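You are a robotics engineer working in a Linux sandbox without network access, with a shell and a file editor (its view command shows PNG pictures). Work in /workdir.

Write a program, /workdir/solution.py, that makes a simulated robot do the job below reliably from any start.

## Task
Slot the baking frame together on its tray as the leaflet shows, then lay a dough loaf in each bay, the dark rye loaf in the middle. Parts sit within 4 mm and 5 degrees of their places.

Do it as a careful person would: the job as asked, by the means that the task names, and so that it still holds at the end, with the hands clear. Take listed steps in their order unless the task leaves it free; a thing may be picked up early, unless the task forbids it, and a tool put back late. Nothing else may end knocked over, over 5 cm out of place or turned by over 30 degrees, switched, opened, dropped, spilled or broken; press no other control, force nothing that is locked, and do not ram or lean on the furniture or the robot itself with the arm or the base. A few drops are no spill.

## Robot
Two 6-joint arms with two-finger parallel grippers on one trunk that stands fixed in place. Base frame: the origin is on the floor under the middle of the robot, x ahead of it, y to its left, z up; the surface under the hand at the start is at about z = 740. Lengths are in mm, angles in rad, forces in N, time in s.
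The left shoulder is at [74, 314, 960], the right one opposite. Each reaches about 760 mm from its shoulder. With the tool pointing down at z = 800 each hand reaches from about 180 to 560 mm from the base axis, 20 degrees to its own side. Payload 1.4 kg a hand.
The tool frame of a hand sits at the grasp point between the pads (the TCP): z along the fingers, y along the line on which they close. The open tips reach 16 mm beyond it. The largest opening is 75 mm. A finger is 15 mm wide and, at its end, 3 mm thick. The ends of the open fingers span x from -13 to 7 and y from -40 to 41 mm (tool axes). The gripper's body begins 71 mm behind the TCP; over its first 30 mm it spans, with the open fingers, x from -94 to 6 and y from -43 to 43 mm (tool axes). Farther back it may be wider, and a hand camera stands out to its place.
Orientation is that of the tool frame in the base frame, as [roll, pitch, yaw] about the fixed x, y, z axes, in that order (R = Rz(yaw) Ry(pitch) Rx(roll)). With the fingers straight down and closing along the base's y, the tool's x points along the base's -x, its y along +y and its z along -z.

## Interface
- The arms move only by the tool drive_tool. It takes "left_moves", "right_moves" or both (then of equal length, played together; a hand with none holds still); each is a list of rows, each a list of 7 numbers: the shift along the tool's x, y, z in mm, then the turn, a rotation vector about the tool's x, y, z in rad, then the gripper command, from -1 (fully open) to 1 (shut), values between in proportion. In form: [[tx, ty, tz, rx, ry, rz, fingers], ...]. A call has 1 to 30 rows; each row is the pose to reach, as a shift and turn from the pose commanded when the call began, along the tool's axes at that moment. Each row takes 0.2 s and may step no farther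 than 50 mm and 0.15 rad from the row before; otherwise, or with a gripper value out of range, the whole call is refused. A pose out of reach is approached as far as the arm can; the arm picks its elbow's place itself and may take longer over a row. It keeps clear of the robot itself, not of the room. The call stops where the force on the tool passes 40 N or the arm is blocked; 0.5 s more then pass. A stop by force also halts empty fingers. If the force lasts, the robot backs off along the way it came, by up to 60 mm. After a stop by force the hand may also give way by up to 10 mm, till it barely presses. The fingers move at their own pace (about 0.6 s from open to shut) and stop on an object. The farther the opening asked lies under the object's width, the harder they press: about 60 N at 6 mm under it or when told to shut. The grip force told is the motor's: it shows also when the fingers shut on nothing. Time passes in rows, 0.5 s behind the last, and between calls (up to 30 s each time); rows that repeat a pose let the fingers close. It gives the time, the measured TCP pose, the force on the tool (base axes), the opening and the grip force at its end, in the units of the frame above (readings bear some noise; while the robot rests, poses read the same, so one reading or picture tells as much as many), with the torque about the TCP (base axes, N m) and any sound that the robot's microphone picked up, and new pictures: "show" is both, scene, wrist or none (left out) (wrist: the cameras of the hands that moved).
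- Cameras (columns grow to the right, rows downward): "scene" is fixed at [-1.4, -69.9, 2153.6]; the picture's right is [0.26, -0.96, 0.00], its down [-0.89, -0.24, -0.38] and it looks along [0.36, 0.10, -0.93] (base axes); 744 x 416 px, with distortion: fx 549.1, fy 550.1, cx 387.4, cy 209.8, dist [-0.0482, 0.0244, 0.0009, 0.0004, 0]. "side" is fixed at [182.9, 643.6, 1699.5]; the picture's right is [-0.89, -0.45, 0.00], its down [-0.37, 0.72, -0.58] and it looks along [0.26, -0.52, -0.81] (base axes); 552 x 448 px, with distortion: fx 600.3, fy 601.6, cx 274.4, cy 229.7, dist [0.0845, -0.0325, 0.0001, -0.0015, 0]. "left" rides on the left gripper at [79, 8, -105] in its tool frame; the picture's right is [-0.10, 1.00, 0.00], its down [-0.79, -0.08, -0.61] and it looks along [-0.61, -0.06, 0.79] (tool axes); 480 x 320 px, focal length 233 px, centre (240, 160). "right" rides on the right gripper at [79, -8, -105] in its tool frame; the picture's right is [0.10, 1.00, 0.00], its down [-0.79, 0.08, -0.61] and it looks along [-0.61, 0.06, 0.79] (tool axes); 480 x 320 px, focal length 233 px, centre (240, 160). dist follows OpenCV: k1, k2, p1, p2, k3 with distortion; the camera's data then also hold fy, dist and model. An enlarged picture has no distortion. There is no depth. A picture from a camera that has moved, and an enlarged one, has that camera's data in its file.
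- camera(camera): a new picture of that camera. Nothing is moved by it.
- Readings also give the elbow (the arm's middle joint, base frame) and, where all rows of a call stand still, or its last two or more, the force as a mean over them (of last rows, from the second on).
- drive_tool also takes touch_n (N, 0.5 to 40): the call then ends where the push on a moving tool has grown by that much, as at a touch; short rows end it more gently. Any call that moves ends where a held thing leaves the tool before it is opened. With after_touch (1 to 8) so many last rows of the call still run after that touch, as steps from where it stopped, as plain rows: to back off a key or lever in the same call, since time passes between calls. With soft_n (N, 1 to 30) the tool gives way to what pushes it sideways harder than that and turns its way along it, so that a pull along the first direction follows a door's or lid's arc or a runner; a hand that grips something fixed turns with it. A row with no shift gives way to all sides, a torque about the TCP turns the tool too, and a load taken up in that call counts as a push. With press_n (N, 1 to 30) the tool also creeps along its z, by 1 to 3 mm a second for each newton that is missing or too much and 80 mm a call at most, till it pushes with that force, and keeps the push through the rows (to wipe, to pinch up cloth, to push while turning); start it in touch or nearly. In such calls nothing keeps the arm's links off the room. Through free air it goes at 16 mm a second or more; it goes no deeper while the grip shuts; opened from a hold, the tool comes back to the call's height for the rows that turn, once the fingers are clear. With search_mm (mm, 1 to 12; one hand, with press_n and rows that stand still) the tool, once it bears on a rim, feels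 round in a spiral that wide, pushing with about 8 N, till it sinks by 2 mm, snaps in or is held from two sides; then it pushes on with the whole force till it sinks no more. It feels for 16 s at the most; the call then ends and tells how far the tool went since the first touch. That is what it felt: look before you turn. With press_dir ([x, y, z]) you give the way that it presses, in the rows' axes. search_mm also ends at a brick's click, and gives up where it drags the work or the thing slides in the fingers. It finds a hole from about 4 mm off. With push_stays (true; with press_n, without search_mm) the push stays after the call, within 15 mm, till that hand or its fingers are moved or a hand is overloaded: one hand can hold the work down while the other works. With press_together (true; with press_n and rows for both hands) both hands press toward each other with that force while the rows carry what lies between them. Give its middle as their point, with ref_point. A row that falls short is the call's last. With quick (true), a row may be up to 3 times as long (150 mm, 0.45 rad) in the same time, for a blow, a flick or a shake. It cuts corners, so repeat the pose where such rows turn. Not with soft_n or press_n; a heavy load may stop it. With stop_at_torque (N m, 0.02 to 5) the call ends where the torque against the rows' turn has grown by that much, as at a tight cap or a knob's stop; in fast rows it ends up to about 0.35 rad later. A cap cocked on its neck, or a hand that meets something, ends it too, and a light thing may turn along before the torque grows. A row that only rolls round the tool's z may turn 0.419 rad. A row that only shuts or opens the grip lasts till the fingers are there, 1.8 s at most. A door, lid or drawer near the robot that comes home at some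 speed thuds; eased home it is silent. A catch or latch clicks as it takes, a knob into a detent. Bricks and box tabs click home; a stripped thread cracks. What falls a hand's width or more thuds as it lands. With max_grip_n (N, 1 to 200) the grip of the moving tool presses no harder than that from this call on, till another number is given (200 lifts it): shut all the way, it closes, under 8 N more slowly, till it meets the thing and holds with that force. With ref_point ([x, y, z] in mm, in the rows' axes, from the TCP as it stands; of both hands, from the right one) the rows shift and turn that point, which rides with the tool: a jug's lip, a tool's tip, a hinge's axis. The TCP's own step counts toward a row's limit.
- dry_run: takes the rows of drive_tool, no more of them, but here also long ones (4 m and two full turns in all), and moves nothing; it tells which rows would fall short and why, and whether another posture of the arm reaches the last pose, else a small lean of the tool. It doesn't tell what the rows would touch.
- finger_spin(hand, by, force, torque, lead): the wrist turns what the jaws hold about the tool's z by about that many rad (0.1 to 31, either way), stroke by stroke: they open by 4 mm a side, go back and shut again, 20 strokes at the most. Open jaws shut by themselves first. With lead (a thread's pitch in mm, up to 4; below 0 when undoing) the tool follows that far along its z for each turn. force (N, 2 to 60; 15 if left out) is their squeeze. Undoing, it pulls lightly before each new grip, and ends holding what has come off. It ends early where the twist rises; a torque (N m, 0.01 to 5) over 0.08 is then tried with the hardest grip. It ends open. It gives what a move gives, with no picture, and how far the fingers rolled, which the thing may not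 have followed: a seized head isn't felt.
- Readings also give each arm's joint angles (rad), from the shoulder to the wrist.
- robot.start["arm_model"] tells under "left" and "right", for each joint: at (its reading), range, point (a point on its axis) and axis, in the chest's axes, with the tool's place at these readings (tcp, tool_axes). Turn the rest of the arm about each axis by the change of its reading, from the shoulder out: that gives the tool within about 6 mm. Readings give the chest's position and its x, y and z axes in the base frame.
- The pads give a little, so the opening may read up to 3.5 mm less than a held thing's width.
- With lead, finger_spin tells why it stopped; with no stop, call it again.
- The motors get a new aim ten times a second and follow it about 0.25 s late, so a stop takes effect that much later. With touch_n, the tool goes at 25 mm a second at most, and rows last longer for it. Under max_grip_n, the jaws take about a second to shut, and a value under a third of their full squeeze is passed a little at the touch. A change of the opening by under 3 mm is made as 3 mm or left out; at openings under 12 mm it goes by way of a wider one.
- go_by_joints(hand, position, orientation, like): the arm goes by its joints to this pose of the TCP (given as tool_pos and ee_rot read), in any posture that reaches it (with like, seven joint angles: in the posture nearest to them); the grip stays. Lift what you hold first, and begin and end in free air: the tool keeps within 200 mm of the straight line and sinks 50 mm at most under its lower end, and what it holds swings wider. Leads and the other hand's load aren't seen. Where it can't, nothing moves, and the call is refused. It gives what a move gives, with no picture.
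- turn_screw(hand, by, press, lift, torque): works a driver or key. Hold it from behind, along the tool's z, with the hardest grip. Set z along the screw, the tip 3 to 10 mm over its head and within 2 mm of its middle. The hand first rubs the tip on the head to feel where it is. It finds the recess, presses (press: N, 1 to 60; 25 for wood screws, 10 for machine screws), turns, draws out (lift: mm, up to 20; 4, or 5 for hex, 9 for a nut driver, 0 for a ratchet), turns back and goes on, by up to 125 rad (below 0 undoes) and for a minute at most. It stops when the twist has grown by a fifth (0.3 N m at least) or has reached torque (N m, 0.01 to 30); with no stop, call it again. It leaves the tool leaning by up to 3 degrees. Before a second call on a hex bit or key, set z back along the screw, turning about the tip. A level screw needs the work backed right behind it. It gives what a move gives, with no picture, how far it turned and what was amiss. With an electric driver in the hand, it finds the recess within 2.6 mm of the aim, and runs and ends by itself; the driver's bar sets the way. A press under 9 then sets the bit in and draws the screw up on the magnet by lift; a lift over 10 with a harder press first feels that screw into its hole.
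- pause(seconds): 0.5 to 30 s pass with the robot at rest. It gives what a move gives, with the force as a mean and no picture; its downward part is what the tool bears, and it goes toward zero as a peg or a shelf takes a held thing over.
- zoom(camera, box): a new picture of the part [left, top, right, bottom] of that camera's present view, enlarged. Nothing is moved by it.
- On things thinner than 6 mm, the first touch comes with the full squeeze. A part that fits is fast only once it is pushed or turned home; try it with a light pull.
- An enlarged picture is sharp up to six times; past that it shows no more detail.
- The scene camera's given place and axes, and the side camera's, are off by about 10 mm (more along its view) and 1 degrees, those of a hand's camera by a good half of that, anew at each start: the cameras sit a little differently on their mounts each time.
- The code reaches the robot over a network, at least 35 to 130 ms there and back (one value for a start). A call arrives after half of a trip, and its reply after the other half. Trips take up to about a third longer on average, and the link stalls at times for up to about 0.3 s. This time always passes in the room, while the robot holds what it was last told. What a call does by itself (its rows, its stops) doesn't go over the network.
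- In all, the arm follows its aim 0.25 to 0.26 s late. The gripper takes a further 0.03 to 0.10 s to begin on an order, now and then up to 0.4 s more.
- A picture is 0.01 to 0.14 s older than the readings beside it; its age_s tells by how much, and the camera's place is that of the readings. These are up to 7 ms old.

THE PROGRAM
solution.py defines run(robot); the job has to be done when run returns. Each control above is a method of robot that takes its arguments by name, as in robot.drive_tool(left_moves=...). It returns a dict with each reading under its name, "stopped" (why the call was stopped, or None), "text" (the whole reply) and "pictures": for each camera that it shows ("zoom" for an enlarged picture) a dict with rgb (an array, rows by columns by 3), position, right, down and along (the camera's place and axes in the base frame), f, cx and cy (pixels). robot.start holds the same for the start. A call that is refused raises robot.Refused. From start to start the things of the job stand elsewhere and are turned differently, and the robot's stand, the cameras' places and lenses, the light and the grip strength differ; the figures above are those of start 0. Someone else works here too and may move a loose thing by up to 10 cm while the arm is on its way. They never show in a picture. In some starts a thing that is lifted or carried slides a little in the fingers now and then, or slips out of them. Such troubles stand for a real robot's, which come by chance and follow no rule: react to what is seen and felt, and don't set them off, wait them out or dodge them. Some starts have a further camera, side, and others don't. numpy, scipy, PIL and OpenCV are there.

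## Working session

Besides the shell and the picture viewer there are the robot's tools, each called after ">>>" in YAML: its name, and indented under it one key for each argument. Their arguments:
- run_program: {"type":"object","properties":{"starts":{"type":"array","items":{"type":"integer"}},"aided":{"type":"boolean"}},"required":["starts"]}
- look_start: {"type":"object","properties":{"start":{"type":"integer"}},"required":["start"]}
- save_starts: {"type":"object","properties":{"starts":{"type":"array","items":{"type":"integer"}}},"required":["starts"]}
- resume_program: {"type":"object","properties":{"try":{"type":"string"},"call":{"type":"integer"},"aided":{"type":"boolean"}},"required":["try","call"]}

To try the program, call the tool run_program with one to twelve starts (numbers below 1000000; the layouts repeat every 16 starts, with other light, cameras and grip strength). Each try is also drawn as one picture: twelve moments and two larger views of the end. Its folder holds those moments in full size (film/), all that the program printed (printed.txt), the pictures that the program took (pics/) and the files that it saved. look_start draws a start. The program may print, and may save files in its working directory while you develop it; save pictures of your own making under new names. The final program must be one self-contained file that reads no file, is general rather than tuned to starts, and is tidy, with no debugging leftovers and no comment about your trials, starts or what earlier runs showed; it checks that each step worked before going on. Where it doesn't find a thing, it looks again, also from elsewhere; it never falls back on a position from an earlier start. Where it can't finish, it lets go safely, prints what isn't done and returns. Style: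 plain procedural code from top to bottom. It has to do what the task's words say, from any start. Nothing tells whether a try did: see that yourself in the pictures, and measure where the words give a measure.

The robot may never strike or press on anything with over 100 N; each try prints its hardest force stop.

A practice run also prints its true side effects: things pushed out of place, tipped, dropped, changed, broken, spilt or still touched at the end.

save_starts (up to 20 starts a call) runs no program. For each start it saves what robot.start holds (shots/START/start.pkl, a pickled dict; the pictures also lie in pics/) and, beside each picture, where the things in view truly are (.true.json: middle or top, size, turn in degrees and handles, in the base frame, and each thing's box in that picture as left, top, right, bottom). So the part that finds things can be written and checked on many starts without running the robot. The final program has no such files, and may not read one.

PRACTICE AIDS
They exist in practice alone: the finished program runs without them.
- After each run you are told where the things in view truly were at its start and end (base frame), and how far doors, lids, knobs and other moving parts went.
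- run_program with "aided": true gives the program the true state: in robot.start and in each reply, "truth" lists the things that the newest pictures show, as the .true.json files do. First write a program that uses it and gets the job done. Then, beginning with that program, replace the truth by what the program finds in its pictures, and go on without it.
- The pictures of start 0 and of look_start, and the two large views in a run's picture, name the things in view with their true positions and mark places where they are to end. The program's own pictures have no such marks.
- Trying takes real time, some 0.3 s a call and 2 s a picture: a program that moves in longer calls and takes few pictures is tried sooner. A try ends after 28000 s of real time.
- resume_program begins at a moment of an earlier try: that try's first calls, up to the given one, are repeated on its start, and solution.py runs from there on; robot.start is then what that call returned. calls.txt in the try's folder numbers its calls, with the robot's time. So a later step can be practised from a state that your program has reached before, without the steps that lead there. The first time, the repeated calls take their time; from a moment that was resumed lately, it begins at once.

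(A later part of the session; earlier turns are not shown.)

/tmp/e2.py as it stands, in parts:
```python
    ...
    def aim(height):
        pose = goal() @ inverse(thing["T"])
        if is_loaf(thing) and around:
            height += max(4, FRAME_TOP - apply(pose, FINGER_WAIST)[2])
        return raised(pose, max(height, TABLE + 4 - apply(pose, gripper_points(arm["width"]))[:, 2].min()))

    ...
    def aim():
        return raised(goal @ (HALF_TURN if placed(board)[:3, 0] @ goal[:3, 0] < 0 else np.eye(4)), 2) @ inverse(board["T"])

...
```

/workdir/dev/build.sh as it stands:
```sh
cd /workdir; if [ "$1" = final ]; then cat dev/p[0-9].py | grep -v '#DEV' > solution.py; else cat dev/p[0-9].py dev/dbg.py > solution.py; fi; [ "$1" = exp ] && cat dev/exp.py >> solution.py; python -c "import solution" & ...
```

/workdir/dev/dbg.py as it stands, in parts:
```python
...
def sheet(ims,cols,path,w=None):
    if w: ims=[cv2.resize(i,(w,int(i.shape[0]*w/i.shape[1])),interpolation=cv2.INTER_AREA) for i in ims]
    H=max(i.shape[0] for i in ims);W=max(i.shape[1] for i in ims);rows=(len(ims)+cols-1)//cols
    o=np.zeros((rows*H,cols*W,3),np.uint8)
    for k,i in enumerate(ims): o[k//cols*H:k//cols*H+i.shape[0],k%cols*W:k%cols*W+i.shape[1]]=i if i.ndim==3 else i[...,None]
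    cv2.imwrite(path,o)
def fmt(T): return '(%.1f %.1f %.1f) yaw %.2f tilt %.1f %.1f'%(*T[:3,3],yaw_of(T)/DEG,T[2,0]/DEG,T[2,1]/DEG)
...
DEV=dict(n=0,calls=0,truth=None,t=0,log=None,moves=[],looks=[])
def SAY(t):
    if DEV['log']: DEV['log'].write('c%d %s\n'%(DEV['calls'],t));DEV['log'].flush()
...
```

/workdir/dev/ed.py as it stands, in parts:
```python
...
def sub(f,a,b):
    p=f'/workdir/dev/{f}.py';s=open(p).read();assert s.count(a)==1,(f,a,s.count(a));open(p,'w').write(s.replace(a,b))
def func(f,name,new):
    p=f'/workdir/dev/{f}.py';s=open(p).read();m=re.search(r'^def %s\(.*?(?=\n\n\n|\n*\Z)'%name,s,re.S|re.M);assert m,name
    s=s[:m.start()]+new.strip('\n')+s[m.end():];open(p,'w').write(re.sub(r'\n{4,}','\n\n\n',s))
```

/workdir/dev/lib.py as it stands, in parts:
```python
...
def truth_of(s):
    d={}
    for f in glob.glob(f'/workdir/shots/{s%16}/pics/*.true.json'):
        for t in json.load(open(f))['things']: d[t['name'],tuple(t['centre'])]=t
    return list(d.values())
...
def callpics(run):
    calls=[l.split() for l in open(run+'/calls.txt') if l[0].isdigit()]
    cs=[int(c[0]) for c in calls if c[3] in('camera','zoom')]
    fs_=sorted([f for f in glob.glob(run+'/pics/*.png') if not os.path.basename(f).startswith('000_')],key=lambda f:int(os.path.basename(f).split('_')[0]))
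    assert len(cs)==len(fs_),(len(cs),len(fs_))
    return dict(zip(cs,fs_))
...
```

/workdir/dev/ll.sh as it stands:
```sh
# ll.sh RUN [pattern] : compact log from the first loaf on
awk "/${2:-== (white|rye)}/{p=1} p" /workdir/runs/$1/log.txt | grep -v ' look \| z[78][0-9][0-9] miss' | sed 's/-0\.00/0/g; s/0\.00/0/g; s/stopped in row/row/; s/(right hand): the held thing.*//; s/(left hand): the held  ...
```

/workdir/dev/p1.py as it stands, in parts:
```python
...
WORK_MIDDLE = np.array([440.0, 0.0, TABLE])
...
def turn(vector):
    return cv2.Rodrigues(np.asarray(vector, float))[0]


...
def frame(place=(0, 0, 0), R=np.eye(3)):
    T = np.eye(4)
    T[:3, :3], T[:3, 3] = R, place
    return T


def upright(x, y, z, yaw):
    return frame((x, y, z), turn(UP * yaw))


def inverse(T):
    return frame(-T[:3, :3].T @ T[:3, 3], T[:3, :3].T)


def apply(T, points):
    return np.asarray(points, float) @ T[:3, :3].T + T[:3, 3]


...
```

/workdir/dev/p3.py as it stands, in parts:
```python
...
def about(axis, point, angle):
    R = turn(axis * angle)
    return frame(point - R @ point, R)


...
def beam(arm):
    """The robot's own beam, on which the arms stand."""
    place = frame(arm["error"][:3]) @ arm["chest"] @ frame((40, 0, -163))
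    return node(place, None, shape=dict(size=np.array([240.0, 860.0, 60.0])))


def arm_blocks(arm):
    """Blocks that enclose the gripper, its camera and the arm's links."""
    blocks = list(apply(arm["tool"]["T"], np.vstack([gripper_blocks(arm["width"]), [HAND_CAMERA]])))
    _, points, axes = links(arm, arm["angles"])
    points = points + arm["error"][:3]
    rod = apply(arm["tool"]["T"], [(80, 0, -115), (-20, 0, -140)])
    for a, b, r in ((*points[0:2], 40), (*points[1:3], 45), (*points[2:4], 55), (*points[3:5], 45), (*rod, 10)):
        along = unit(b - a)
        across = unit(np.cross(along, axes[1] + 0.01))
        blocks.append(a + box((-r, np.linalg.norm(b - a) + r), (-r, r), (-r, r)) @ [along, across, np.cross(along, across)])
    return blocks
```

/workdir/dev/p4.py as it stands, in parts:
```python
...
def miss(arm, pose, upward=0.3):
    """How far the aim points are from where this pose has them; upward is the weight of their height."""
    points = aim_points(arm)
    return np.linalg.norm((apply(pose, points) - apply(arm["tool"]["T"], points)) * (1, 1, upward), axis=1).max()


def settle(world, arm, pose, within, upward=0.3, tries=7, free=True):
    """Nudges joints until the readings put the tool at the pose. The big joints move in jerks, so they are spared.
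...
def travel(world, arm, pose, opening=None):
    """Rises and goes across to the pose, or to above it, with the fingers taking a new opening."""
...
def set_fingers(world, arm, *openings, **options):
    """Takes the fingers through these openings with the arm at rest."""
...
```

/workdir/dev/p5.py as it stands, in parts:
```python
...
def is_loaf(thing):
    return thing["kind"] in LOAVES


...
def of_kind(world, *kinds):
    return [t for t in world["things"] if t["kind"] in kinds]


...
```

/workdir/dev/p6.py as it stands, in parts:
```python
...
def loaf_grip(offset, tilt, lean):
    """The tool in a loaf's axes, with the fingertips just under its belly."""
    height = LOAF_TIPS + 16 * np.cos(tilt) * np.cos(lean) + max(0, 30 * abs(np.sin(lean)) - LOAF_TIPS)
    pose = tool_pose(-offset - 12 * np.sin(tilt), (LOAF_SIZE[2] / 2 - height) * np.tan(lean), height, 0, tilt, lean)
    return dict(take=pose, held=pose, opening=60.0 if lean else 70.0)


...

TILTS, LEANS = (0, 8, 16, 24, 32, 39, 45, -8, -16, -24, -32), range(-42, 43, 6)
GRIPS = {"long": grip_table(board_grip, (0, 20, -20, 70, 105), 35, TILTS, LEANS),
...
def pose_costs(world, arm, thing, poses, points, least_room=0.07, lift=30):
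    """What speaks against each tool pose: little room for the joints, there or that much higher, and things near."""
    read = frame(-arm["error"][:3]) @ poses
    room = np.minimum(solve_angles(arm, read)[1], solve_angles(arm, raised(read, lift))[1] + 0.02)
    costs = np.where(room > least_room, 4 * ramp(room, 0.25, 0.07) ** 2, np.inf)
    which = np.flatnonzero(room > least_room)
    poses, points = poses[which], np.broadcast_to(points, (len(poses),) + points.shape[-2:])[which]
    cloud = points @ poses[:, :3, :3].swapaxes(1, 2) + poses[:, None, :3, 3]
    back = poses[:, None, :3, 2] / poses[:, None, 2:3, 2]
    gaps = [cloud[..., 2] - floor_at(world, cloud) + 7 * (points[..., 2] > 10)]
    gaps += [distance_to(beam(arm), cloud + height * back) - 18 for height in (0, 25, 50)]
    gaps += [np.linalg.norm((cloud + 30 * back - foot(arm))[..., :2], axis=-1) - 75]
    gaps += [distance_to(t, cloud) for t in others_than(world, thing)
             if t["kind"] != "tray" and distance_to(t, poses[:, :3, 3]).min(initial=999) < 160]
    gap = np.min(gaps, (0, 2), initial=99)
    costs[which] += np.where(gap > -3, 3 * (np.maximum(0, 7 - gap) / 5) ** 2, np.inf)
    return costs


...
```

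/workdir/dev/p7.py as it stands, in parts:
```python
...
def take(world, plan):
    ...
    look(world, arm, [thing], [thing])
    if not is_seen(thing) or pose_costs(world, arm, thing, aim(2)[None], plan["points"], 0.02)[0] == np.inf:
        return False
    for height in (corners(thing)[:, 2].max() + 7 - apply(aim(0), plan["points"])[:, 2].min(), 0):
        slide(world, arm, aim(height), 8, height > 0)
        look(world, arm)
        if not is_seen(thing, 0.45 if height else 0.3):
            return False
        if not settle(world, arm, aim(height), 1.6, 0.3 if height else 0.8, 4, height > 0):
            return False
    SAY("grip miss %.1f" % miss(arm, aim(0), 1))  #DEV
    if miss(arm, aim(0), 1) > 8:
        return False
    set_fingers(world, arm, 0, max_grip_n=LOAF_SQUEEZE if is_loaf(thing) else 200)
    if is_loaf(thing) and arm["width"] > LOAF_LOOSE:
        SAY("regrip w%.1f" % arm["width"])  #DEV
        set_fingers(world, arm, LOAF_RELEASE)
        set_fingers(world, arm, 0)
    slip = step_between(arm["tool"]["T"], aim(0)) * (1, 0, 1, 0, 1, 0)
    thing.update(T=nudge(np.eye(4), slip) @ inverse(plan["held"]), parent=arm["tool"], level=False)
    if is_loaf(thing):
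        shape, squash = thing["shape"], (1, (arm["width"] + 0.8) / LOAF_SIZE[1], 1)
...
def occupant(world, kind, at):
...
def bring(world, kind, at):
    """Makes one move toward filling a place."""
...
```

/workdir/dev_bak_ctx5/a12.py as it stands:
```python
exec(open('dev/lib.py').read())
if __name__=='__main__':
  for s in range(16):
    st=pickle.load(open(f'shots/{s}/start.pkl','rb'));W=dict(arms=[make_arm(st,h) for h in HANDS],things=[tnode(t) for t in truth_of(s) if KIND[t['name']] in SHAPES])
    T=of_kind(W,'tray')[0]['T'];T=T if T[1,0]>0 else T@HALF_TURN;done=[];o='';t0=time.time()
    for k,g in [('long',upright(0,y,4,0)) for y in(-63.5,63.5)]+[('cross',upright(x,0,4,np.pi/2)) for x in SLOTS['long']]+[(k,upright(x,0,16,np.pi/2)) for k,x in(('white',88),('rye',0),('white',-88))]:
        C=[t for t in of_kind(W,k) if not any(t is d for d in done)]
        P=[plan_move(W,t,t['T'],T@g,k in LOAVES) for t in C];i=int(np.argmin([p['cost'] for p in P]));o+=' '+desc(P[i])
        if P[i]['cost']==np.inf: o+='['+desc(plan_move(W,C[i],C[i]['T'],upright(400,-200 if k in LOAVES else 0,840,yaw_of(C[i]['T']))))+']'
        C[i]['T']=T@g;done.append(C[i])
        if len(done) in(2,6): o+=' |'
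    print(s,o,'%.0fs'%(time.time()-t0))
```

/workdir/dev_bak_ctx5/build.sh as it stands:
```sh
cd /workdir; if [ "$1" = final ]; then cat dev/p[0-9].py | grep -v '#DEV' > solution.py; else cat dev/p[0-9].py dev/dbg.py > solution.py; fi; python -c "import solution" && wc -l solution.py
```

```bash
cd /workdir && cat dev/dbg.py | head -120; cat dev/exp.py; cat dev/a12.py; cat dev/lib.py; ls dev
```

```text
import pickle,sys,time
np.set_printoptions(suppress=True,linewidth=200,precision=2)
LAST={}
def DEBUG(views,matches): LAST['v']=views; LAST['m']=matches
def draw(view,matches=None,k=2):
    im=cv2.resize(np.clip(view['image'],0,255).astype(np.uint8)[:,:,::-1],None,fx=k,fy=k,interpolation=cv2.INTER_CUBIC).copy()
    for s,t,c in (matches if matches is not None else LAST['m']):
        if s['view'] is not view: continue
        p=(pixel_rates(s,[])[0]+.5)*k-.5
        for a,m,cc,o in zip(p,s['miss'],c,s['outline']):
            col=((0,255,0) if o else (255,255,0)) if cc>.2 and abs(m)<1.3 else ((0,0,255) if o else (255,0,255))
            cv2.circle(im,(int(round(a[0]*16)),int(round(a[1]*16))),12,col,-1,cv2.LINE_AA,4)
    return im
def sheet(ims,cols,path,w=None):
    if w: ims=[cv2.resize(i,(w,int(i.shape[0]*w/i.shape[1])),interpolation=cv2.INTER_AREA) for i in ims]
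    H=max(i.shape[0] for i in ims);W=max(i.shape[1] for i in ims);rows=(len(ims)+cols-1)//cols
    o=np.zeros((rows*H,cols*W,3),np.uint8)
    for k,i in enumerate(ims): o[k//cols*H:k//cols*H+i.shape[0],k%cols*W:k%cols*W+i.shape[1]]=i if i.ndim==3 else i[...,None]
    cv2.imwrite(path,o)
def fmt(T): return '(%.1f %.1f %.1f) yaw %.2f tilt %.1f %.1f'%(*T[:3,3],yaw_of(T)/DEG,T[2,0]/DEG,T[2,1]/DEG)
def fs(s): return '[%.1f %.1f %.1f | %.2f %.2f %.2f]'%(*s[:3],*(np.array(s[3:])/DEG))
CAND=[]
def desc(p):
    if p['cost']==np.inf: return 'X'
    T=p['take'];e=T[0,0]<0;T=T if e else HALF_TURN@T;a=Rotation.from_matrix(T[:3,:3]@TOOL_DOWN).as_euler('ZXY',degrees=True)
    return '%s%.0f(u%.0f t%.0f%s%s)'%(p['arm']['hand'][0].upper(),p['cost'],-T[0,3],-a[2],' l%.0f'%a[1] if abs(a[1])>1 else '',' s' if abs(a[0])>1 else '')

DEV=dict(n=0,calls=0,truth=None,t=0,log=None,moves=[],looks=[])
def SAY(t):
    if DEV['log']: DEV['log'].write('c%d %s\n'%(DEV['calls'],t));DEV['log'].flush()
def NOTE(arm,reply):
    DEV['moves'].append(dict(c=DEV['calls'],h=arm['hand'],cmd=arm['command'],q=arm['angles'],w=arm['width'],f=reply[arm['hand']+'_contact_force'],band=arm['band'],sag=arm['sag'],T=arm['tool']['T']))
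    for k in reply:
        if 'sound' in k and reply[k]: SAY('SOUND '+str(reply[k]))
def LOOKED(world,arm,views,moved):
    if not DEV['log'] or not views: return
    DEV['n']+=1;sheet([draw(v,k=1) for v in views],3,'l%03d.jpg'%DEV['calls'])
    t='  look '+' '.join('%d/%d'%(v['found'],v['shown']) for v in views)
    if arm: t+=' %s d%s'%(arm['hand'][0],fs(step_between(true_pose(arm,arm['angles']),arm['tool']['T'])))
    t+=''.join(' %s:%.2f'%(m['kind'][0],m['matched']) for m in moved)
    SAY(t)
    DEV['looks'].append(dict(c=DEV['calls'],truth=DEV['truth'],things=[(m['kind'],placed(m),m['parent'] is not None) for m in world['things']],cams=[placed(v['camera']) for v in views],gains=[v['camera'].get('gains',np.ones(3)) for v in views],screens=[np.array(v['screens'],np.float32) for v in views],tool=arm and arm['tool']['T']))
class Spy:
    def __init__(s,r): s.r=r;s.start=r.start;s.Refused=r.Refused
    def __getattr__(s,n):
        def f(**k):
            DEV['calls']+=1;r=getattr(s.r,n)(**k);DEV['t']=r.get('time_s',DEV['t'])
            if r.get('truth') and (n=='zoom' and k['camera']=='scene'): DEV['truth']=r['truth']
            return r
        return f
if 'run' in globals():
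    _run=run
    def run(robot):
        DEV['log']=open('log.txt','w');t=time.time()
        try: _run(Spy(robot))
        finally: pickle.dump((DEV['moves'],DEV['looks']),open('log.pkl','wb'));print('calls',DEV['calls'],'real %.0f'%(time.time()-t))
# experiment: things are let go on purpose to practise the recoveries
_put=put
def put(world,arm,goal,around):
    t=arm['held'];k=t['kind'];n=DEV.setdefault('cnt',{});
    if around:
        n[k]=n.get(k,0)+1
        rng=np.random.default_rng(int(abs(goal()[0,3])*10))
        if (k,n[k]) in (('long',1),('cross',2),('white',1),('rye',1)):
            pose=goal()@upright(*rng.normal(size=2)*((14,8) if is_loaf(t) else (10,14)),0,rng.normal()*.12)@frame(R=turn((0 if is_loaf(t) else rng.choice([-.25,.25]),0,0)))@inverse(t['T'])
            travel(world,arm,pose);SAY('LET FALL');set_fingers(world,arm,70);set_fingers(world,arm,0)
            return False
    return _put(world,arm,goal,around)
exec(open('dev/lib.py').read())
def world_of(s,dx=0):
    st=pickle.load(open(f'shots/{s}/start.pkl','rb'));W=dict(arms=[make_arm(st,h) for h in HANDS],things=[tnode(t) for t in truth_of(s) if KIND[t['name']] in PARTS],planks=[tnode(t) for t in truth_of(s) if KIND[t['name']]=='plank'])
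    W['planks'][0]['T']=W['planks'][0]['T']@upright(0,0,0,np.pi/2)
    W['ground']=Delaunay(surroundings(of_kind(W,'tray','long','cross')+W['planks'],20)[:,:2])
    for a in W['arms']: a['error'][0]=dx
    return W
if __name__=='__main__':
  for s in map(int,sys.argv[2:] or range(16)):
    W=world_of(s,float(sys.argv[1]));done=[];o='';t0=time.time()
    for k,at in PLACES:
        g=raised(place_on_tray(W,k,at),12*(k in LOAVES))
        C=[t for t in of_kind(W,k) if not any(t is d for d in done)]
        for _ in range(4):
            p=min((plan_move(W,t,t['T'],g,k in LOAVES) for t in C),key=lambda p:p['cost'])
            if p['cost']>18:
                d=plan_detour(W,C,g,k in LOAVES)
                if d['cost']+8<p['cost']:
                    o+=' [%s>%d,%d,%d]'%(desc(d),*d['spot'][:3,3]);d['thing']['T']=d['spot'];continue
            break
        o+=' '+(desc(p) if p['cost']>7 else p['arm']['hand'][0])
        t=p.get('thing',C[0]);t['T']=place_on_tray(W,k,at);done.append(t)
        if len(done) in(2,6): o+=' |'
    print(s,o,'%.0fs'%(time.time()-t0),flush=True)
import glob
for _f in sorted(glob.glob('/workdir/dev/p[0-9].py'))+['/workdir/dev/dbg.py']: exec(compile(open(_f).read(),_f,'exec'))
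KIND={'frame baking tray':'tray','long frame side':'long','frame cross board':'cross','rye dough loaf':'rye','white dough loaf':'white','floured loaf board':'plank','baking frame leaflet':'leaflet'}
def rpose(r,h): return frame(r[h+'_tool_pos'],Rotation.from_euler('xyz',r[h+'_ee_rot']).as_matrix())
HANDS=tuple(SIDE)
import json,os
def loadpic(f):
    j=json.load(open(f[:-4]+'.json'));j['rgb']=cv2.imread(f)[:,:,::-1].copy();return j
def truth_of(s):
    d={}
    for f in glob.glob(f'/workdir/shots/{s%16}/pics/*.true.json'):
        for t in json.load(open(f))['things']: d[t['name'],tuple(t['centre'])]=t
    return list(d.values())
def tnode(t,cov=None):
    k=KIND[t['name']];c=t['centre']
    return node(upright(c[0],c[1],740 if k in('long','cross','tray') and c[2]<769 else c[2]-t['size'][2]/2,t['yaw']*DEG),spread((1,1,.05),(.05,.05,1)) if cov is None else cov,shape=SHAPES[k],kind=k)
def callpics(run):
    calls=[l.split() for l in open(run+'/calls.txt') if l[0].isdigit()]
    cs=[int(c[0]) for c in calls if c[3] in('camera','zoom')]
    fs_=sorted([f for f in glob.glob(run+'/pics/*.png') if not os.path.basename(f).startswith('000_')],key=lambda f:int(os.path.basename(f).split('_')[0]))
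    assert len(cs)==len(fs_),(len(cs),len(fs_))
    return dict(zip(cs,fs_))
def relook(run,c):
    """views and things of a logged look"""
    M,L=pickle.load(open(run+'/log.pkl','rb'));P=callpics(run);l=[l for l in L if l['c']==c][-1];n=len(l['cams']);views=[]
    for k,T in enumerate(l['cams']):
        f=P[[x for x in P if x<=c][k-n]];p=loadpic(f);name=f[:-4].split('_')[-1]
        if name=='zoom': name='scene' if T[2,3]>1950 else 'side'
        g=l['gains'][k] if 'gains' in l else colour_cast([loadpic(f'{run}/pics/000_{name}.png')]+([loadpic([x for x in P.values() if name in x][0])] if name in SIDE else []))
        views.append(make_view(p,node(T,spread(1,.2),gains=g),l['screens'][k] if 'screens' in l else ()))
    return views,[node(T,None,kind=k,shape=SHAPES[k]) for k,T,h in l['things']]
a1.py
a10.py
a11.py
a12.py
a2.py
a3.py
a4.py
a5.py
a6.py
a7.py
a8.py
a9.py
b1.py
b10.py
b11.py
b12.py
b13.py
b2.py
b3.py
b4.py
b5.py
b6.py
b7.py
b8.py
b9.py
base0.py
build.sh
c1.py
c2.py
c3.py
c4.py
c5.py
c6.py
c7.py
c8.py
cmp.py
dbg.py
ed.py
exp.py
kin0.py
lg.sh
lib.py
ll.sh
mv.py
ob.py
p1.py
p2.py
p3.py
p4.py
p5.py
p6.py
p7.py
pc.py
sh.py
slips.py
sol_015.py
summ.py
t1.py
t2.py
t3.py
tr.py
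```

```bash
cd /workdir && python dev/a12.py 0 11 13 && ls runs/ | tail -30 && sh dev/ll.sh 022_start107 'rye|SHORT|detour' 150 | head -40
```

```text
11  r r | r l l l | r [R14(u-9 t-32 l6)>300,-380,752] r r 7s
13  r r | r l l l | r r [R5(u2 t-8 l-12)>360,-440,752] r 8s
013_start41
013_start44
014_start41
014_start44
014_start50
015_start33
015_start34
015_start38
015_start41
015_start43
015_start44
016_start43
017_start43
018_start57
018_start59
018_start60
018_start66
019_start43
020_start10
020_start59
021_start10
021_start59
022_start107
022_start108
022_start109
022_start110
022_start111
022_start112
022_start118
022_start120
 found rye 1 0.8 (141.1 -486.8 747.9) yaw 9 tilt 0.6 -2.7; found white 1.1 0.8 (292.3 -324.6 745.8) yaw 2.4 tilt -1.5 -0.7; found white 1.1 0.8 (430.4
c28   long -63.5 R0(u-0 t-0); gm 1.5; in hand [2.9 0 2.9 | -0 -2.5 -0.3] w11.6; left at [0.2 -0.3 -0 | 0 0 0.0];
c70   long 63.5 R3(u20 t16 l-6); gm 2.0; in hand [3.5 -0.1 3.4 | -0 -1.9 -0.1] w11.6; PUT FAILED; in hand [2.8 -0.1 5.4 | 0 -3.2 -0.2] w11.6; PUT FAIL
c188   long 63.5 L0(u-0 t-0); gm 1.5; in hand [2.6 0 0.8 | -0.1 -1.2 -0.0] w11.6; left at [0.4 0 -0 | 0 0 -0.1];
c238   cross -132 R4(u-15 t16 l6); gm 4.2; in hand [-0.2 -0 0.9 | 0.2 0.2 0.0] w11.6; stray cross 155/257 -> 224/258 [2.2 -0 1.4 | 0 -3.4 -0.0]; stray
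c374   long -63.5 R0(u-0 t-0); gm 1.3; in hand [1.1 -0 0.1 | -0.1 -0.6 -0.0] w11.6; left at [-0.8 -0.2 0 | 0 0 -0.2];
c405   long 63.5 L0(u-0 t-0); gm 1.6; in hand [1.9 0.1 -0.4 | -0.1 -2 -0.1] w11.6; left at [-0.7 -0.2 -0 | 0 0 0.2];
c444   long -63.5 R0(u-0 t-0); gm 0.6; in hand [1.3 0.1 1.2 | 0 -1.2 -0.2] w11.6; left at [0.1 0 0 | 0 0 0.1];
c477   long 63.5 L0(u-0 t-0); gm 1.0; in hand [2.1 0.2 0.6 | -0 -1.3 -0.0] w11.6; left at [0.3 -1.1 -0 | 0 0 -0.2];
c518   long -63.5 R0(u-0 t-0); gm 0.8; in hand [1.8 0 0.2 | 0 -0.4 -0.1] w11.6; left at [-0.2 -0.2 0 | 0 0 0.3];
c554   long 63.5 L0(u-0 t-0); gm 0.8; in hand [2.4 0.1 1.1 | -0.1 -1 -0.1] w11.6; left at [-0.4 0.1 -0 | 0 0 0.0];
c588   long -63.5 R0(u-0 t-0); gm 1.5; in hand [1.7 -0 -0.2 | 0 -0.7 -0.0] w11.6; left at [0.3 0.2 0 | 0 0 0.1];
c621   cross -132 R0(u20 t-8); gm 0.8; in hand [0.2 -0 0.5 | 0 -0 -0.1] w11.6; seated [-0.7 -0.2 0.8 | -0 0 -0.0]; left at [0.5 -0.2 0 | 0 0 -0.0];
c655   cross -44 L1(u5 t8); gm 1.4; in hand [3.8 -0.1 1.9 | 0 -0.3 0.0] w11.6; stray cross 68/122 -> 106/129 [-4.5 0.1 -0.8 | -0 -0.3 0]; seated [0.4 
c717   cross 44 L0(u20 t-0); gm 1.3; in hand [0.7 0 2 | 0.1 -0 0.0] w11.6; seated [0.3 0.3 0.3 | -0 -0.2 0.0]; left at [-1.2 0.5 -0 | 0 0 0.1];
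c750   cross 132 L0(u20 t-8); gm 1.4; in hand [-0.5 0 2.3 | 0 0.4 -0.0] w11.6; stray cross 58/105 -> 88/100 [-4.1 -0 -0.4 | 0 0.3 -0.0]; seated [1 -0.
c827   drag R0(u20 t-8)[-2 0.3 0 | 0 -0 0.8]; gm 1.0; inspect l(1.6 -7.5 2.7) l(-2.1 -3 -0.1) c(-1 -0.4 -0.0) c(-1.1 -0.7 0.5) c(-1.1 -0.8 0.5) c(-1.5
c861   drag L0(u20 t-0)[-1.5 -1.1 0 | 0 0 0.4]; gm 0.4; stray long 65/179 -> 70/170 [-0.5 3.8 0 | 0 0 1.3]; inspect l(0.3 -3.7 4.1) l(-0.3 -2.6 0.1) c
c894   drag R0(u20 t-8)[-1.1 0.4 0 | 0 0 0.4]; gm 1.1; stray long 86/207 -> 94/208 [0.3 -3 0 | 0 0 -1.1]; inspect l(0.9 -6.9 2.8) l(0.6 -2.5 -0.1) c(-
c923   drag R0(u20 t-8)[-0.6 -0.3 0 | 0 0 -0.3]; gm 1.7; stray long 90/209 -> 102/214 [0.2 -0.9 0 | 0 0 -0.3]; inspect l(1.2 -6.9 2.7) l(1 -2.5 -0.1) 
c951   white 88 R0(u4 t-0); gm 1.3; stray long 135/261 -> 126/264 [-0 -1.2 0 | 0 0 -0.4]; in hand [-0.1 0 -1.3 | 0 -0.3 -0.6] w45.2; stray long 125/25
c1003   rye 0 X;
c1008   detour R28(u2 t-8 l42) (270 -440 752.0) yaw 157.5; SEARCH;
c1018   rye 0 X;
c1022   detour X (294.4 -108.8 756.0) yaw 176.0;
c1022   rye 0 X;
c1026   detour X (294.4 -108.8 756.0) yaw 176.0;
c1026   rye 0 X;
c1030   detour X (294.4 -108.8 756.0) yaw 176.0;
c1030   rye 0 X;
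c1034   detour X (294.4 -108.8 756.0) yaw 176.0;
c1034   rye 0 X;
c1038   detour X (294.4 -108.8 756.0) yaw 176.0;
c1038   rye 0 X;
c1042   detour X (294.4 -108.8 756.0) yaw 176.0;
c1042   rye 0 X;
c1046   detour X (294.4 -108.8 756.0) yaw 176.0;
c1046   white -88 R0(u4 t-0); gm 1.7; stray long 140/290 -> 124/269 [-3.2 0.4 0 | 0 0 -0.1]; in hand [0.3 -0 1.8 | 0 0.4 0.9] w45.2; stray long 123/26
c1086   nudge R5(u6 t8)[0.4 0.5 0 | 0 0 0.9]; nudge miss [0.4 -0.2 -0 | -0 0 -0.1]; STOPPED row 16; nudged [0.4 -0.2 -0.4 | -0.1 -0.3 -0.1] w46.6; ins
c1105   nudge R4(u6 t8)[0.4 0.4 0 | 0 0 1.0]; nudge miss [0.7 -0.8 -1.2 | 0.5 0.4 0.0]; STOPPED row 16; nudged [-1.6 -0.2 -1.4 | 0.5 0.1 0.0] w46.6; i
```

```bash
cd /workdir && cat dev/ed.py dev/ll.sh dev/lg.sh; python - <<'E'
exec(open('dev/lib.py').read())
for t in truth_of(11): print(t['name'],t['centre'],t['yaw'],t['size'])
E
ls shots | tr '\n' ' '
```

```text
import re
def sub(f,a,b):
    p=f'/workdir/dev/{f}.py';s=open(p).read();assert s.count(a)==1,(f,a,s.count(a));open(p,'w').write(s.replace(a,b))
def func(f,name,new):
    p=f'/workdir/dev/{f}.py';s=open(p).read();m=re.search(r'^def %s\(.*?(?=\n\n\n|\n*\Z)'%name,s,re.S|re.M);assert m,name
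    s=s[:m.start()]+new.strip('\n')+s[m.end():];open(p,'w').write(re.sub(r'\n{4,}','\n\n\n',s))
# ll.sh RUN [pattern] : compact log from the first loaf on
awk "/${2:-== (white|rye)}/{p=1} p" /workdir/runs/$1/log.txt | grep -v ' look \| z[78][0-9][0-9] miss' | sed 's/-0\.00/0/g; s/0\.00/0/g; s/stopped in row/row/; s/(right hand): the held thing.*//; s/(left hand): the held thing.*//; s/ tilt 0.0 0.0//; s/\(\.[0-9]\)[0-9]/\1/g; s/\.0 / /g; s/grip miss/gm/' | awk '/==/{printf "\n%s ",$1} {$1=""; printf "%s;", substr($0,1,150)}' | sed 's/==//' | cut -c1-${3:-330}; echo
# lg.sh RUN c0 c1 [all]
awk -v a=$2 -v b=$3 -v all=$4 '{c=substr($1,2)+0} c>=a && c<=b && (all!="" || $2!="look")' /workdir/runs/$1/log.txt | sed 's/-0\.00/0/g; s/0\.00/0/g' | cut -c1-170
frame baking tray [307.0, -78.0, 748.0] -93.0 [334.0, 197.0, 16.0]
long frame side [473.0, -95.0, 767.0] -81.0 [312.0, 12.0, 55.0]
long frame side [543.0, -47.0, 767.0] -89.0 [312.0, 12.0, 55.0]
frame cross board [304.0, 168.0, 767.0] 15.0 [175.0, 12.0, 55.0]
frame cross board [365.0, 231.0, 767.0] -9.0 [175.0, 12.0, 55.0]
frame cross board [341.0, 297.0, 767.0] -2.0 [175.0, 12.0, 55.0]
frame cross board [279.0, 385.0, 767.0] 37.0 [175.0, 12.0, 55.0]
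rye dough loaf [162.0, -447.0, 759.0] 2.0 [98.0, 52.0, 38.0]
white dough loaf [309.0, -290.0, 766.0] -174.0 [98.0, 52.0, 38.0]
white dough loaf [447.0, -437.0, 771.0] 55.0 [98.0, 52.0, 38.0]
floured loaf board [344.0, -388.0, 746.0] -83.0 [170.0, 280.0, 12.0]
0 1 10 1000 11 12 13 14 15 16 17 18 19 2 20 21 22 23 24 25 26 27 28 29 3 30 31 4 5 5003 6 7 70006 8 9 900009 
```

```bash
cd /workdir && python - <<'E'
exec(open('dev/ed.py').read())
func('p3','foot','''
def stand(arm):
    """What takes the arm's stand from where it is read to where the pictures have it."""
    return frame(arm["error"][:3]) @ about(arm["error"][3:6], WORK_MIDDLE, 1)


def foot(arm):
    """A point on the upright axis about which the arm swings."""
    return apply(stand(arm) @ arm["chest"], arm["points"][0])
''')
sub('p3','place = frame(arm["error"][:3]) @ arm["chest"] @ frame((40, 0, -163))','place = stand(arm) @ arm["chest"] @ frame((40, 0, -163))')
sub('p3','points = points + arm["error"][:3]','points = apply(stand(arm), points)')
sub('p6','read = frame(-arm["error"][:3]) @ poses','read = inverse(stand(arm)) @ poses')
sub('p6','-8, -16, -24, -32), range','-8, -16, -24, -32, -39), range')
sub('p6','opening=60.0 if lean else 70.0','opening=60.0 if lean or tilt < -0.5 else 70.0')
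E
grep -n 'error"\]\[' dev/p?.py
cat > dev/exp.py <<'E'
# experiment: straight to the rye
def assemble(world):
    for arm in world['arms']: SAY('err '+str(arm['error'][:6]*(1,1,1,57,57,57))+' foot '+str(foot(arm))+' beam '+fmt(beam(arm)['T']))
    for _ in range(4):
        if occupant(world,'rye',0.0): break
        bring(world,'rye',0.0)
        r=of_kind(world,'rye')
        if r: SAY('rye in beam '+fmt(inverse(beam(world['arms'][1])['T'])@r[0]['T']))
E
sh dev/build.sh exp; python dev/a12.py 0 11; python dev/a12.py 6 11;  python dev/a12.py 12 11; python - <<'E'
import pickle
for s in (0,11,27,5003,1000,70006): 
    st=pickle.load(open(f'/workdir/shots/{s}/start.pkl','rb'));print(s,st['chest position'],st['chest axes'][0],list(st['pictures']))
E
for s in 11 27 5003; do python - <<E
import json,glob
for t in json.load(open(glob.glob('/workdir/shots/$s/pics/*scene*.true.json')[0]))['things']:
    if 'rye' in t['name']: print($s,t['centre'],t['yaw'])
E
done
```

```text
dev/p3.py:157:    return frame(arm["error"][:3]) @ about(arm["error"][3:6], WORK_MIDDLE, 1)
2132 solution.py
11  r r | r l l l | r [R11(u-11 t-39)>270,-380,752] r r 6s
11  r r | r l l l | r [R13(u-11 t-39)>270,-380,752] r r 6s
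11  r r | r l l l | r X r 10s
0 [0.1, 0.0, 960.0] [1.0, 0.0004, 0.0] ['scene', 'right', 'left', 'side']
11 [0.1, 0.2, 960.0] [1.0, 0.0004, 0.0] ['scene', 'right', 'left', 'side']
27 [0.1, 0.1, 960.0] [1.0, 0.0, 0.0] ['scene', 'right', 'left', 'side']
5003 [-0.1, 0.0, 960.2] [1.0, 0.0004, 0.0] ['scene', 'right', 'left', 'side']
1000 [-0.1, 0.0, 960.0] [1.0, 0.0004, 0.0] ['scene', 'right', 'left', 'side']
70006 [-0.0, -0.0, 960.1] [1.0, 0.0, 0.0] ['scene', 'right', 'left', 'side']
11 [162.0, -447.0, 759.0] 2.0
27 [161.0, -447.0, 759.0] 2.0
5003 [162.0, -447.0, 759.0] 2.0
```

```bash
cd /workdir && python - <<'E'
exec(open('dev/ed.py').read())
sub('p7','''        if not settle(world, arm, aim(height), 1.6, 0.3 if height else 0.8, 4, height > 0):
            return False
    SAY("grip miss %.1f" % miss(arm, aim(0), 1))  #DEV
    if miss(arm, aim(0), 1) > 8:
        return False
''','''        settle(world, arm, aim(height), 1.6, 0.3 if height else 0.8, 4, height > 0)
        if not height: SAY("grip miss %.1f" % miss(arm, aim(0), 1))  #DEV
        if miss(arm, aim(height), 0.3 if height else 1) > 8:
            return False
''')
E
cat > dev/exp_drop.py <<'E'
# experiment: things are let go on purpose to practise the recoveries
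_put=put
def put(world,arm,goal,around):
    t=arm['held'];k=t['kind'];n=DEV.setdefault('cnt',{});
    if around:
        n[k]=n.get(k,0)+1
        rng=np.random.default_rng(int(abs(goal()[0,3])*10))
        if (k,n[k]) in (('long',1),('cross',2),('white',1),('rye',1)):
            pose=goal()@upright(*rng.normal(size=2)*((14,8) if is_loaf(t) else (10,14)),0,rng.normal()*.12)@frame(R=turn((0 if is_loaf(t) else rng.choice([-.25,.25]),0,0)))@inverse(t['T'])
            travel(world,arm,pose);SAY('LET FALL');set_fingers(world,arm,70);set_fingers(world,arm,0)
            return False
    return _put(world,arm,goal,around)
E
sh dev/build.sh exp
```

```text
2131 solution.py
```

>>> run_program:
  starts: [107,59,43,27]
  aided: true

```text
start 107: the program ran to its end; ended at 110 s after 45 calls; force stops 0; side effects: none; picture: runs/023_start107/film.png
truly, at the start (base frame, mm): frame baking tray middle [307.0, -78.0, 748.0], turned -93.0 degrees; long frame side middle [473.0, -95.0, 767.0], turned -81.0 degrees; long frame side middle [543.0, -47.0, 767.0], turned -89.0 degrees; frame cross board middle [304.0, 168.0, 767.0], turned 15.0 degrees; frame cross board middle [365.0, 231.0, 767.0], turned -9.0 degrees; frame cross board middle [341.0, 297.0, 767.0], turned -2.0 degrees; frame cross board middle [279.0, 385.0, 767.0], turned 37.0 degrees; rye dough loaf middle [162.0, -447.0, 759.0], turned 2.0 degrees; white dough loaf middle [309.0, -290.0, 766.0], turned -174.0 degrees; white dough loaf middle [447.0, -437.0, 771.0], turned 55.0 degrees; floured loaf board middle [344.0, -388.0, 746.0], turned -83.0 degrees
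truly, at the end (base frame, mm): frame baking tray middle [307.0, -78.0, 748.0], turned -93.0 degrees; long frame side middle [473.0, -95.0, 767.0], turned -81.0 degrees; long frame side middle [543.0, -47.0, 767.0], turned -89.0 degrees; frame cross board middle [304.0, 168.0, 767.0], turned 15.0 degrees; frame cross board middle [365.0, 231.0, 767.0], turned -9.0 degrees; frame cross board middle [341.0, 297.0, 767.0], turned -2.0 degrees; frame cross board middle [279.0, 385.0, 767.0], turned 37.0 degrees; rye dough loaf middle [162.0, -447.0, 759.0], turned 2.0 degrees; white dough loaf middle [309.0, -290.0, 766.0], turned -174.0 degrees; white dough loaf middle [447.0, -437.0, 771.0], turned 55.0 degrees; floured loaf board middle [344.0, -388.0, 746.0], turned -83.0 degrees
Not in place: the long side -64 mm from the tray's middle; the long side +64 mm from the tray's middle; the cross board -132 mm from the tray's middle; the cross board -44 mm from the tray's middle; the cross board +44 mm from the tray's middle; the cross board +132 mm from the tray's middle; the white loaf +88 mm from the tray's middle; the rye loaf +0 mm from the tray's middle; the white loaf -88 mm from the tray's middle.
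calls 45 real 148

start 59: the program ran to its end; ended at 423 s after 164 calls; force stops 0; side effects: none; picture: runs/023_start59/film.png
truly, at the start (base frame, mm): frame baking tray middle [307.0, -78.0, 748.0], turned -93.0 degrees; long frame side middle [473.0, -95.0, 767.0], turned -81.0 degrees; long frame side middle [543.0, -47.0, 767.0], turned -89.0 degrees; frame cross board middle [304.0, 168.0, 767.0], turned 15.0 degrees; frame cross board middle [365.0, 231.0, 767.0], turned -9.0 degrees; frame cross board middle [341.0, 297.0, 767.0], turned -2.0 degrees; frame cross board middle [279.0, 385.0, 767.0], turned 37.0 degrees; rye dough loaf middle [162.0, -447.0, 759.0], turned 2.0 degrees; white dough loaf middle [309.0, -290.0, 766.0], turned -174.0 degrees; white dough loaf middle [447.0, -437.0, 771.0], turned 55.0 degrees; floured loaf board middle [344.0, -388.0, 746.0], turned -83.0 degrees; baking frame leaflet middle [699.0, 18.0, 873.0], turned -83.0 degrees
truly, at the end (base frame, mm): frame baking tray middle [307.0, -78.0, 748.0], turned -93.0 degrees; long frame side middle [473.0, -95.0, 767.0], turned -81.0 degrees; long frame side middle [543.0, -47.0, 767.0], turned -89.0 degrees; frame cross board middle [304.0, 168.0, 767.0], turned 15.0 degrees; frame cross board middle [365.0, 231.0, 767.0], turned -9.0 degrees; frame cross board middle [341.0, 297.0, 767.0], turned -2.0 degrees; frame cross board middle [279.0, 385.0, 767.0], turned 37.0 degrees; rye dough loaf middle [162.0, -447.0, 759.0], turned 2.0 degrees; white dough loaf middle [309.0, -290.0, 766.0], turned -174.0 degrees; white dough loaf middle [447.0, -437.0, 771.0], turned 55.0 degrees; floured loaf board middle [344.0, -388.0, 746.0],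 turned -83.0 degrees
Not in place: the long side -64 mm from the tray's middle; the long side +64 mm from the tray's middle; the cross board -132 mm from the tray's middle; the cross board -44 mm from the tray's middle; the cross board +44 mm from the tray's middle; the cross board +132 mm from the tray's middle; the white loaf +88 mm from the tray's middle; the rye loaf +0 mm from the tray's middle; the white loaf -88 mm from the tray's middle.
calls 164 real 428

start 43: the program ran to its end; ended at 199 s after 95 calls; force stops 0; side effects: none; picture: runs/023_start43/film.png
truly, at the start (base frame, mm): frame baking tray middle [307.0, -78.0, 748.0], turned -93.0 degrees; long frame side middle [473.0, -95.0, 767.0], turned -81.0 degrees; long frame side middle [543.0, -48.0, 767.0], turned -89.0 degrees; frame cross board middle [305.0, 168.0, 767.0], turned 15.0 degrees; frame cross board middle [365.0, 230.0, 767.0], turned -9.0 degrees; frame cross board middle [341.0, 297.0, 767.0], turned -2.0 degrees; frame cross board middle [279.0, 385.0, 767.0], turned 37.0 degrees; rye dough loaf middle [161.0, -447.0, 759.0], turned 2.0 degrees; white dough loaf middle [309.0, -290.0, 766.0], turned -174.0 degrees; white dough loaf middle [447.0, -437.0, 771.0], turned 55.0 degrees; floured loaf board middle [343.0, -388.0, 746.0], turned -83.0 degrees
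truly, at the end (base frame, mm): frame baking tray middle [307.0, -78.0, 748.0], turned -93.0 degrees; long frame side middle [473.0, -95.0, 767.0], turned -81.0 degrees; long frame side middle [543.0, -48.0, 767.0], turned -89.0 degrees; frame cross board middle [305.0, 168.0, 767.0], turned 15.0 degrees; frame cross board middle [365.0, 230.0, 767.0], turned -9.0 degrees; frame cross board middle [341.0, 297.0, 767.0], turned -2.0 degrees; frame cross board middle [279.0, 385.0, 767.0], turned 37.0 degrees; rye dough loaf middle [305.0, -76.0, 763.0], turned -1.0 degrees; white dough loaf middle [307.0, -284.0, 765.0], turned -174.0 degrees; white dough loaf middle [448.0, -430.0, 771.0], turned 56.0 degrees; floured loaf board middle [343.0, -382.0, 746.0], turned -82.0 degrees
Not in place: the long side -64 mm from the tray's middle; the long side +64 mm from the tray's middle; the cross board -132 mm from the tray's middle; the cross board -44 mm from the tray's middle; the cross board +44 mm from the tray's middle; the cross board +132 mm from the tray's middle; the white loaf +88 mm from the tray's middle; the white loaf -88 mm from the tray's middle.
calls 95 real 231

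start 27: the program ran to its end; ended at 411 s after 165 calls; force stops 0; side effects: none; picture: runs/023_start27/film.png
truly, at the start (base frame, mm): frame baking tray middle [307.0, -78.0, 748.0], turned -93.0 degrees; long frame side middle [473.0, -95.0, 767.0], turned -81.0 degrees; long frame side middle [543.0, -48.0, 767.0], turned -89.0 degrees; frame cross board middle [305.0, 168.0, 767.0], turned 15.0 degrees; frame cross board middle [365.0, 230.0, 767.0], turned -9.0 degrees; frame cross board middle [341.0, 297.0, 767.0], turned -2.0 degrees; frame cross board middle [279.0, 385.0, 767.0], turned 37.0 degrees; rye dough loaf middle [161.0, -447.0, 759.0], turned 2.0 degrees; white dough loaf middle [309.0, -290.0, 766.0], turned -174.0 degrees; white dough loaf middle [447.0, -437.0, 771.0], turned 55.0 degrees; floured loaf board middle [343.0, -388.0, 746.0], turned -83.0 degrees; baking frame leaflet middle [699.0, 17.0, 873.0], turned -83.0 degrees
truly, at the end (base frame, mm): frame baking tray middle [307.0, -78.0, 748.0], turned -93.0 degrees; long frame side middle [473.0, -95.0, 767.0], turned -81.0 degrees; long frame side middle [543.0, -48.0, 767.0], turned -89.0 degrees; frame cross board middle [305.0, 168.0, 767.0], turned 15.0 degrees; frame cross board middle [365.0, 230.0, 767.0], turned -9.0 degrees; frame cross board middle [341.0, 297.0, 767.0], turned -2.0 degrees; frame cross board middle [279.0, 385.0, 767.0], turned 37.0 degrees; rye dough loaf middle [161.0, -447.0, 759.0], turned 2.0 degrees; white dough loaf middle [309.0, -290.0, 766.0], turned -174.0 degrees; white dough loaf middle [447.0, -437.0, 771.0], turned 55.0 degrees; floured loaf board middle [343.0, -388.0, 746.0], turned -83.0 degrees
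Not in place: the long side -64 mm from the tray's middle; the long side +64 mm from the tray's middle; the cross board -132 mm from the tray's middle; the cross board -44 mm from the tray's middle; the cross board +44 mm from the tray's middle; the cross board +132 mm from the tray's middle; the white loaf +88 mm from the tray's middle; the rye loaf +0 mm from the tray's middle; the white loaf -88 mm from the tray's middle.
calls 165 real 408
```

```bash
cd /workdir; for s in 107 59 43 27; do echo "--- $s"; sh dev/ll.sh 023_start$s 'found rye' 900; done
```

```text
--- 107
 found rye 1 0.8 (141.1 -486.8 747.9) yaw 8.9 tilt 0.6 -2.7; found white 1.1 0.8 (292.3 -324.6 745.8) yaw 2.3 tilt -1.5 -0.8; found white 1.1 0.8 (430.4 -467.1 747.9) yaw 54.4 tilt 2 -0.4; err [-15.2 -25.5 0.5 -0.4 -0.6 0.4 ] foot [ 40.6 273.3 913.0] beam (24.2 -27.8 793.1) yaw 0.4 tilt 0.6 -0.5; err [-15.1 -28.5 2.6 0 -0.7 0.0] foot [ 43 -328.9 916.4] beam (24.2 -28.9 794.2) yaw 0.1 tilt 0.8 0.0;
c28   rye 0 X;
c33   detour X (292.4 -109.4 756.0) yaw 176.1; rye in beam (115.5 -458.1 -47.7) yaw 8.8 tilt -0.1 -2.6;
c33   rye 0 X;
c37   detour X (292.4 -109.4 756.0) yaw 176.1; rye in beam (115.5 -458.1 -47.7) yaw 8.8 tilt -0.1 -2.6;
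c37   rye 0 X;
c41   detour X (292.4 -109.4 756.0) yaw 176.1; rye in beam (115.5 -458.1 -47.7) yaw 8.8 tilt -0.1 -2.6;
c41   rye 0 X;
c45   detour X (292.4 -109.4 756.0) yaw 176.1; rye in beam (115.5 -458.1 -47.7) yaw 8.8 tilt -0.1 -2.6; FINAL l(inf inf inf) l(inf inf inf) c(inf inf inf) c(inf inf inf) c(inf inf inf) c(inf inf inf) w(inf inf inf) r(inf inf inf) w(inf inf inf);

--- 59

--- 43
 found rye 0.8 0.8 (168.4 -477.6 748.7) yaw 0.9 tilt 5 -1.9; found white 1.2 0.8 (447 -465.3 746.7) yaw 54.4 tilt 0.1 -0.4; found white 1.1 0.8 (310.4 -320.3 746.5) yaw 3.1 tilt -1.1 0.8; err [ 0.3 -24.3 -0.5 -0.4 -0.4 0.2] foot [ 57.5 275 913.0] beam (40 -26.1 793.3) yaw 0.2 tilt 0.5 -0.5; err [ 2.6 -23.9 2.9 0 -0.8 0.2] foot [ 61.3 -325.6 916.5] beam (41.9 -25.7 794.2) yaw 0.2 tilt 0.8 0.0;
c28   rye 0 X;
c33   detour R13(u-11 t-39 l-12) (270 -410 752.0) yaw 0; gm 7.3; in hand [-3 -1.7 -7.1 | 0 -2.2 -0.2] w45.0; left at [-2.9 1.5 1.2 | -9.1 2.7 0.6]; rye in beam (221.5 -383.5 -44.5) yaw 0.2 tilt -3.7 -9.0;
c64   rye 0 R0(u2 t-8); gm 1.4; in hand [2.4 -0 -0.8 | 0 -0.4 -0.5] w45.0; left at [1.7 -0.5 0 | 0 0 1.5]; rye in beam (265.6 -80.6 -54.1) yaw -2.8 tilt -0.9 0.1; FINAL l(inf inf inf) l(inf inf inf) c(inf inf inf) c(inf inf inf) c(inf inf inf) c(inf inf inf) w(inf inf inf) r(1.7 -0.5 1.5) w(inf inf inf);

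--- 27
```

```bash
cd /workdir && head -20 runs/023_start59/log.txt | cut -c1-150;  head -12 runs/023_start27/log.txt | cut -c1-150; ls runs/023_start59/pics | head -20; cat dev/pc.py; python - <<'E'
exec(open('dev/lib.py').read())
ims=[]
for s in (59,27,107):
    P=callpics(f'runs/023_start{s}');ks=sorted(P)[:4]
    ims+=[cv2.imread(P[ks[1]]),cv2.imread(P[ks[3]])]
sheet(ims,2,'v/a.png',600)
E
```

```text
c6 found tray 0.75 0.61 (305.7 -62.1 740.0) yaw 86.33 tilt 0.0 0.0
c6 found long 0.73 0.83 (463.2 -80.6 740.0) yaw 97.97 tilt 0.0 0.0
c6 found long 0.66 0.75 (533.6 -34.7 740.0) yaw 89.87 tilt 0.0 0.0
c6 found cross 0.66 0.79 (358.7 238.8 740.0) yaw 170.64 tilt 0.0 0.0
c6 found cross 0.55 0.85 (337.5 304.3 740.0) yaw 177.71 tilt 0.0 0.0
c6 found cross 0.64 0.76 (300.3 176.4 740.0) yaw 13.93 tilt 0.0 0.0
c6 found cross 0.48 0.87 (277.4 391.9 740.0) yaw 36.46 tilt 0.0 0.0
c8 found white 1.15 0.85 (438.4 -432.1 746.2) yaw 54.49 tilt 0.2 0.9
c8 found white 1.00 0.83 (302.1 -283.1 747.1) yaw 8.45 tilt 4.5 0.8
c8   look 17/17 82/89 13/26 255/276 t:0.72 l:0.94 l:0.93 c:0.92 c:0.91 c:0.90 c:0.91 w:0.85 w:0.83
c11   look 319/390 l d[7.0 -4.0 -5.6 | 1.30 -3.16 1.48]
c13   look 263/323 l d[0.5 -0.3 2.6 | 0.14 0.08 -0.07]
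c15   look 463/510 l d[0.7 -1.4 0.5 | 0.55 0.31 0.15]
c17   look 221/299 l d[-0.3 -0.7 -0.2 | -0.21 0.04 0.21]
c21   look 268/380 r d[4.4 10.5 -1.3 | 0.58 -0.34 1.19]
c23   look 366/421 r d[-1.9 0.5 -0.7 | -0.04 0.03 -0.03]
c25   look 212/250 r d[0.7 1.6 -0.1 | -0.22 0.20 -0.06]
c27   look 353/436 r d[0.9 0.2 -0.6 | 0.29 0.04 -0.14]
c27 err [-11.96   8.34   1.13  -0.7   -0.73  -0.05] foot [ 46.09 310.98 911.46] beam (27.5 9.5 792.8) yaw -0.03 tilt 0.7 -0.7
c27 err [-2.91  9.81  3.67  0.19 -0.76 -0.24] foot [  53.71 -289.05  916.48] beam (36.5 11.4 795.1) yaw -0.22 tilt 0.8 0.2
c6 found tray 0.76 0.79 (302.1 -79.7 740.0) yaw 86.57 tilt 0.0 -0.0
c6 found long 0.69 0.92 (469.2 -97.5 740.0) yaw 98.21 tilt 0.0 0.0
c6 found long 0.65 0.92 (540.4 -49.4 740.0) yaw 90.18 tilt 0.0 0.0
c6 found cross 0.65 0.88 (301.7 169.2 740.0) yaw 14.10 tilt 0.0 0.0
c6 found cross 0.65 0.91 (362.7 232.1 740.0) yaw 170.84 tilt 0.0 0.0
c6 found cross 0.64 0.91 (338.9 299.5 740.0) yaw 177.71 tilt 0.0 0.0
c6 found cross 0.58 0.91 (276.8 389.4 740.0) yaw 36.65 tilt 0.0 0.0
c8 found white 1.12 0.81 (304.5 -294.6 745.6) yaw 3.74 tilt -0.8 -0.9
c8 found white 1.11 0.82 (443.6 -441.6 746.7) yaw 55.44 tilt 0.1 0.6
c8   look 44/50 42/47 6/13 11/24 t:0.79 l:0.92 l:0.94 c:0.89 c:0.93 c:0.91 c:0.92 w:0.81 w:0.82
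c11   look 314/367 l d[-0.1 -11.4 -3.3 | 1.50 -2.84 1.42]
c13   look 271/317 l d[0.4 1.8 2.4 | -0.18 -0.02 0.15]
000_left.json
000_left.png
000_right.json
000_right.png
000_scene.json
000_scene.png
000_side.json
000_side.png
006_zoom.json
006_zoom.png
007_zoom.json
007_zoom.png
008_zoom.json
008_zoom.png
010_zoom.json
010_zoom.png
013_left.json
013_left.png
014_left.json
014_left.png
# pc.py RUN c[:x0,y0,x1,y1] ... raw pictures -> v/a.png
exec(open('/workdir/dev/lib.py').read())
P=callpics('/workdir/runs/'+sys.argv[1]);ims=[]
for a in sys.argv[2:]:
    c,*b=a.split(':');i=cv2.imread(P[int(c)])
    if b: x0,y0,x1,y1=map(int,b[0].split(','));i=i[y0:y1,x0:x1]
    i=cv2.resize(i,(int(i.shape[1]*250/i.shape[0]),250),interpolation=cv2.INTER_CUBIC);cv2.putText(i,c,(3,14),0,.5,(0,0,255));ims.append(i)
rows=[[]]
for i in ims:
    if sum(j.shape[1] for j in rows[-1])+i.shape[1]>1300 and rows[-1]: rows.append([])
    rows[-1].append(i)
sheet([np.hstack(r) for r in rows],1,'/workdir/v/a.png')
```

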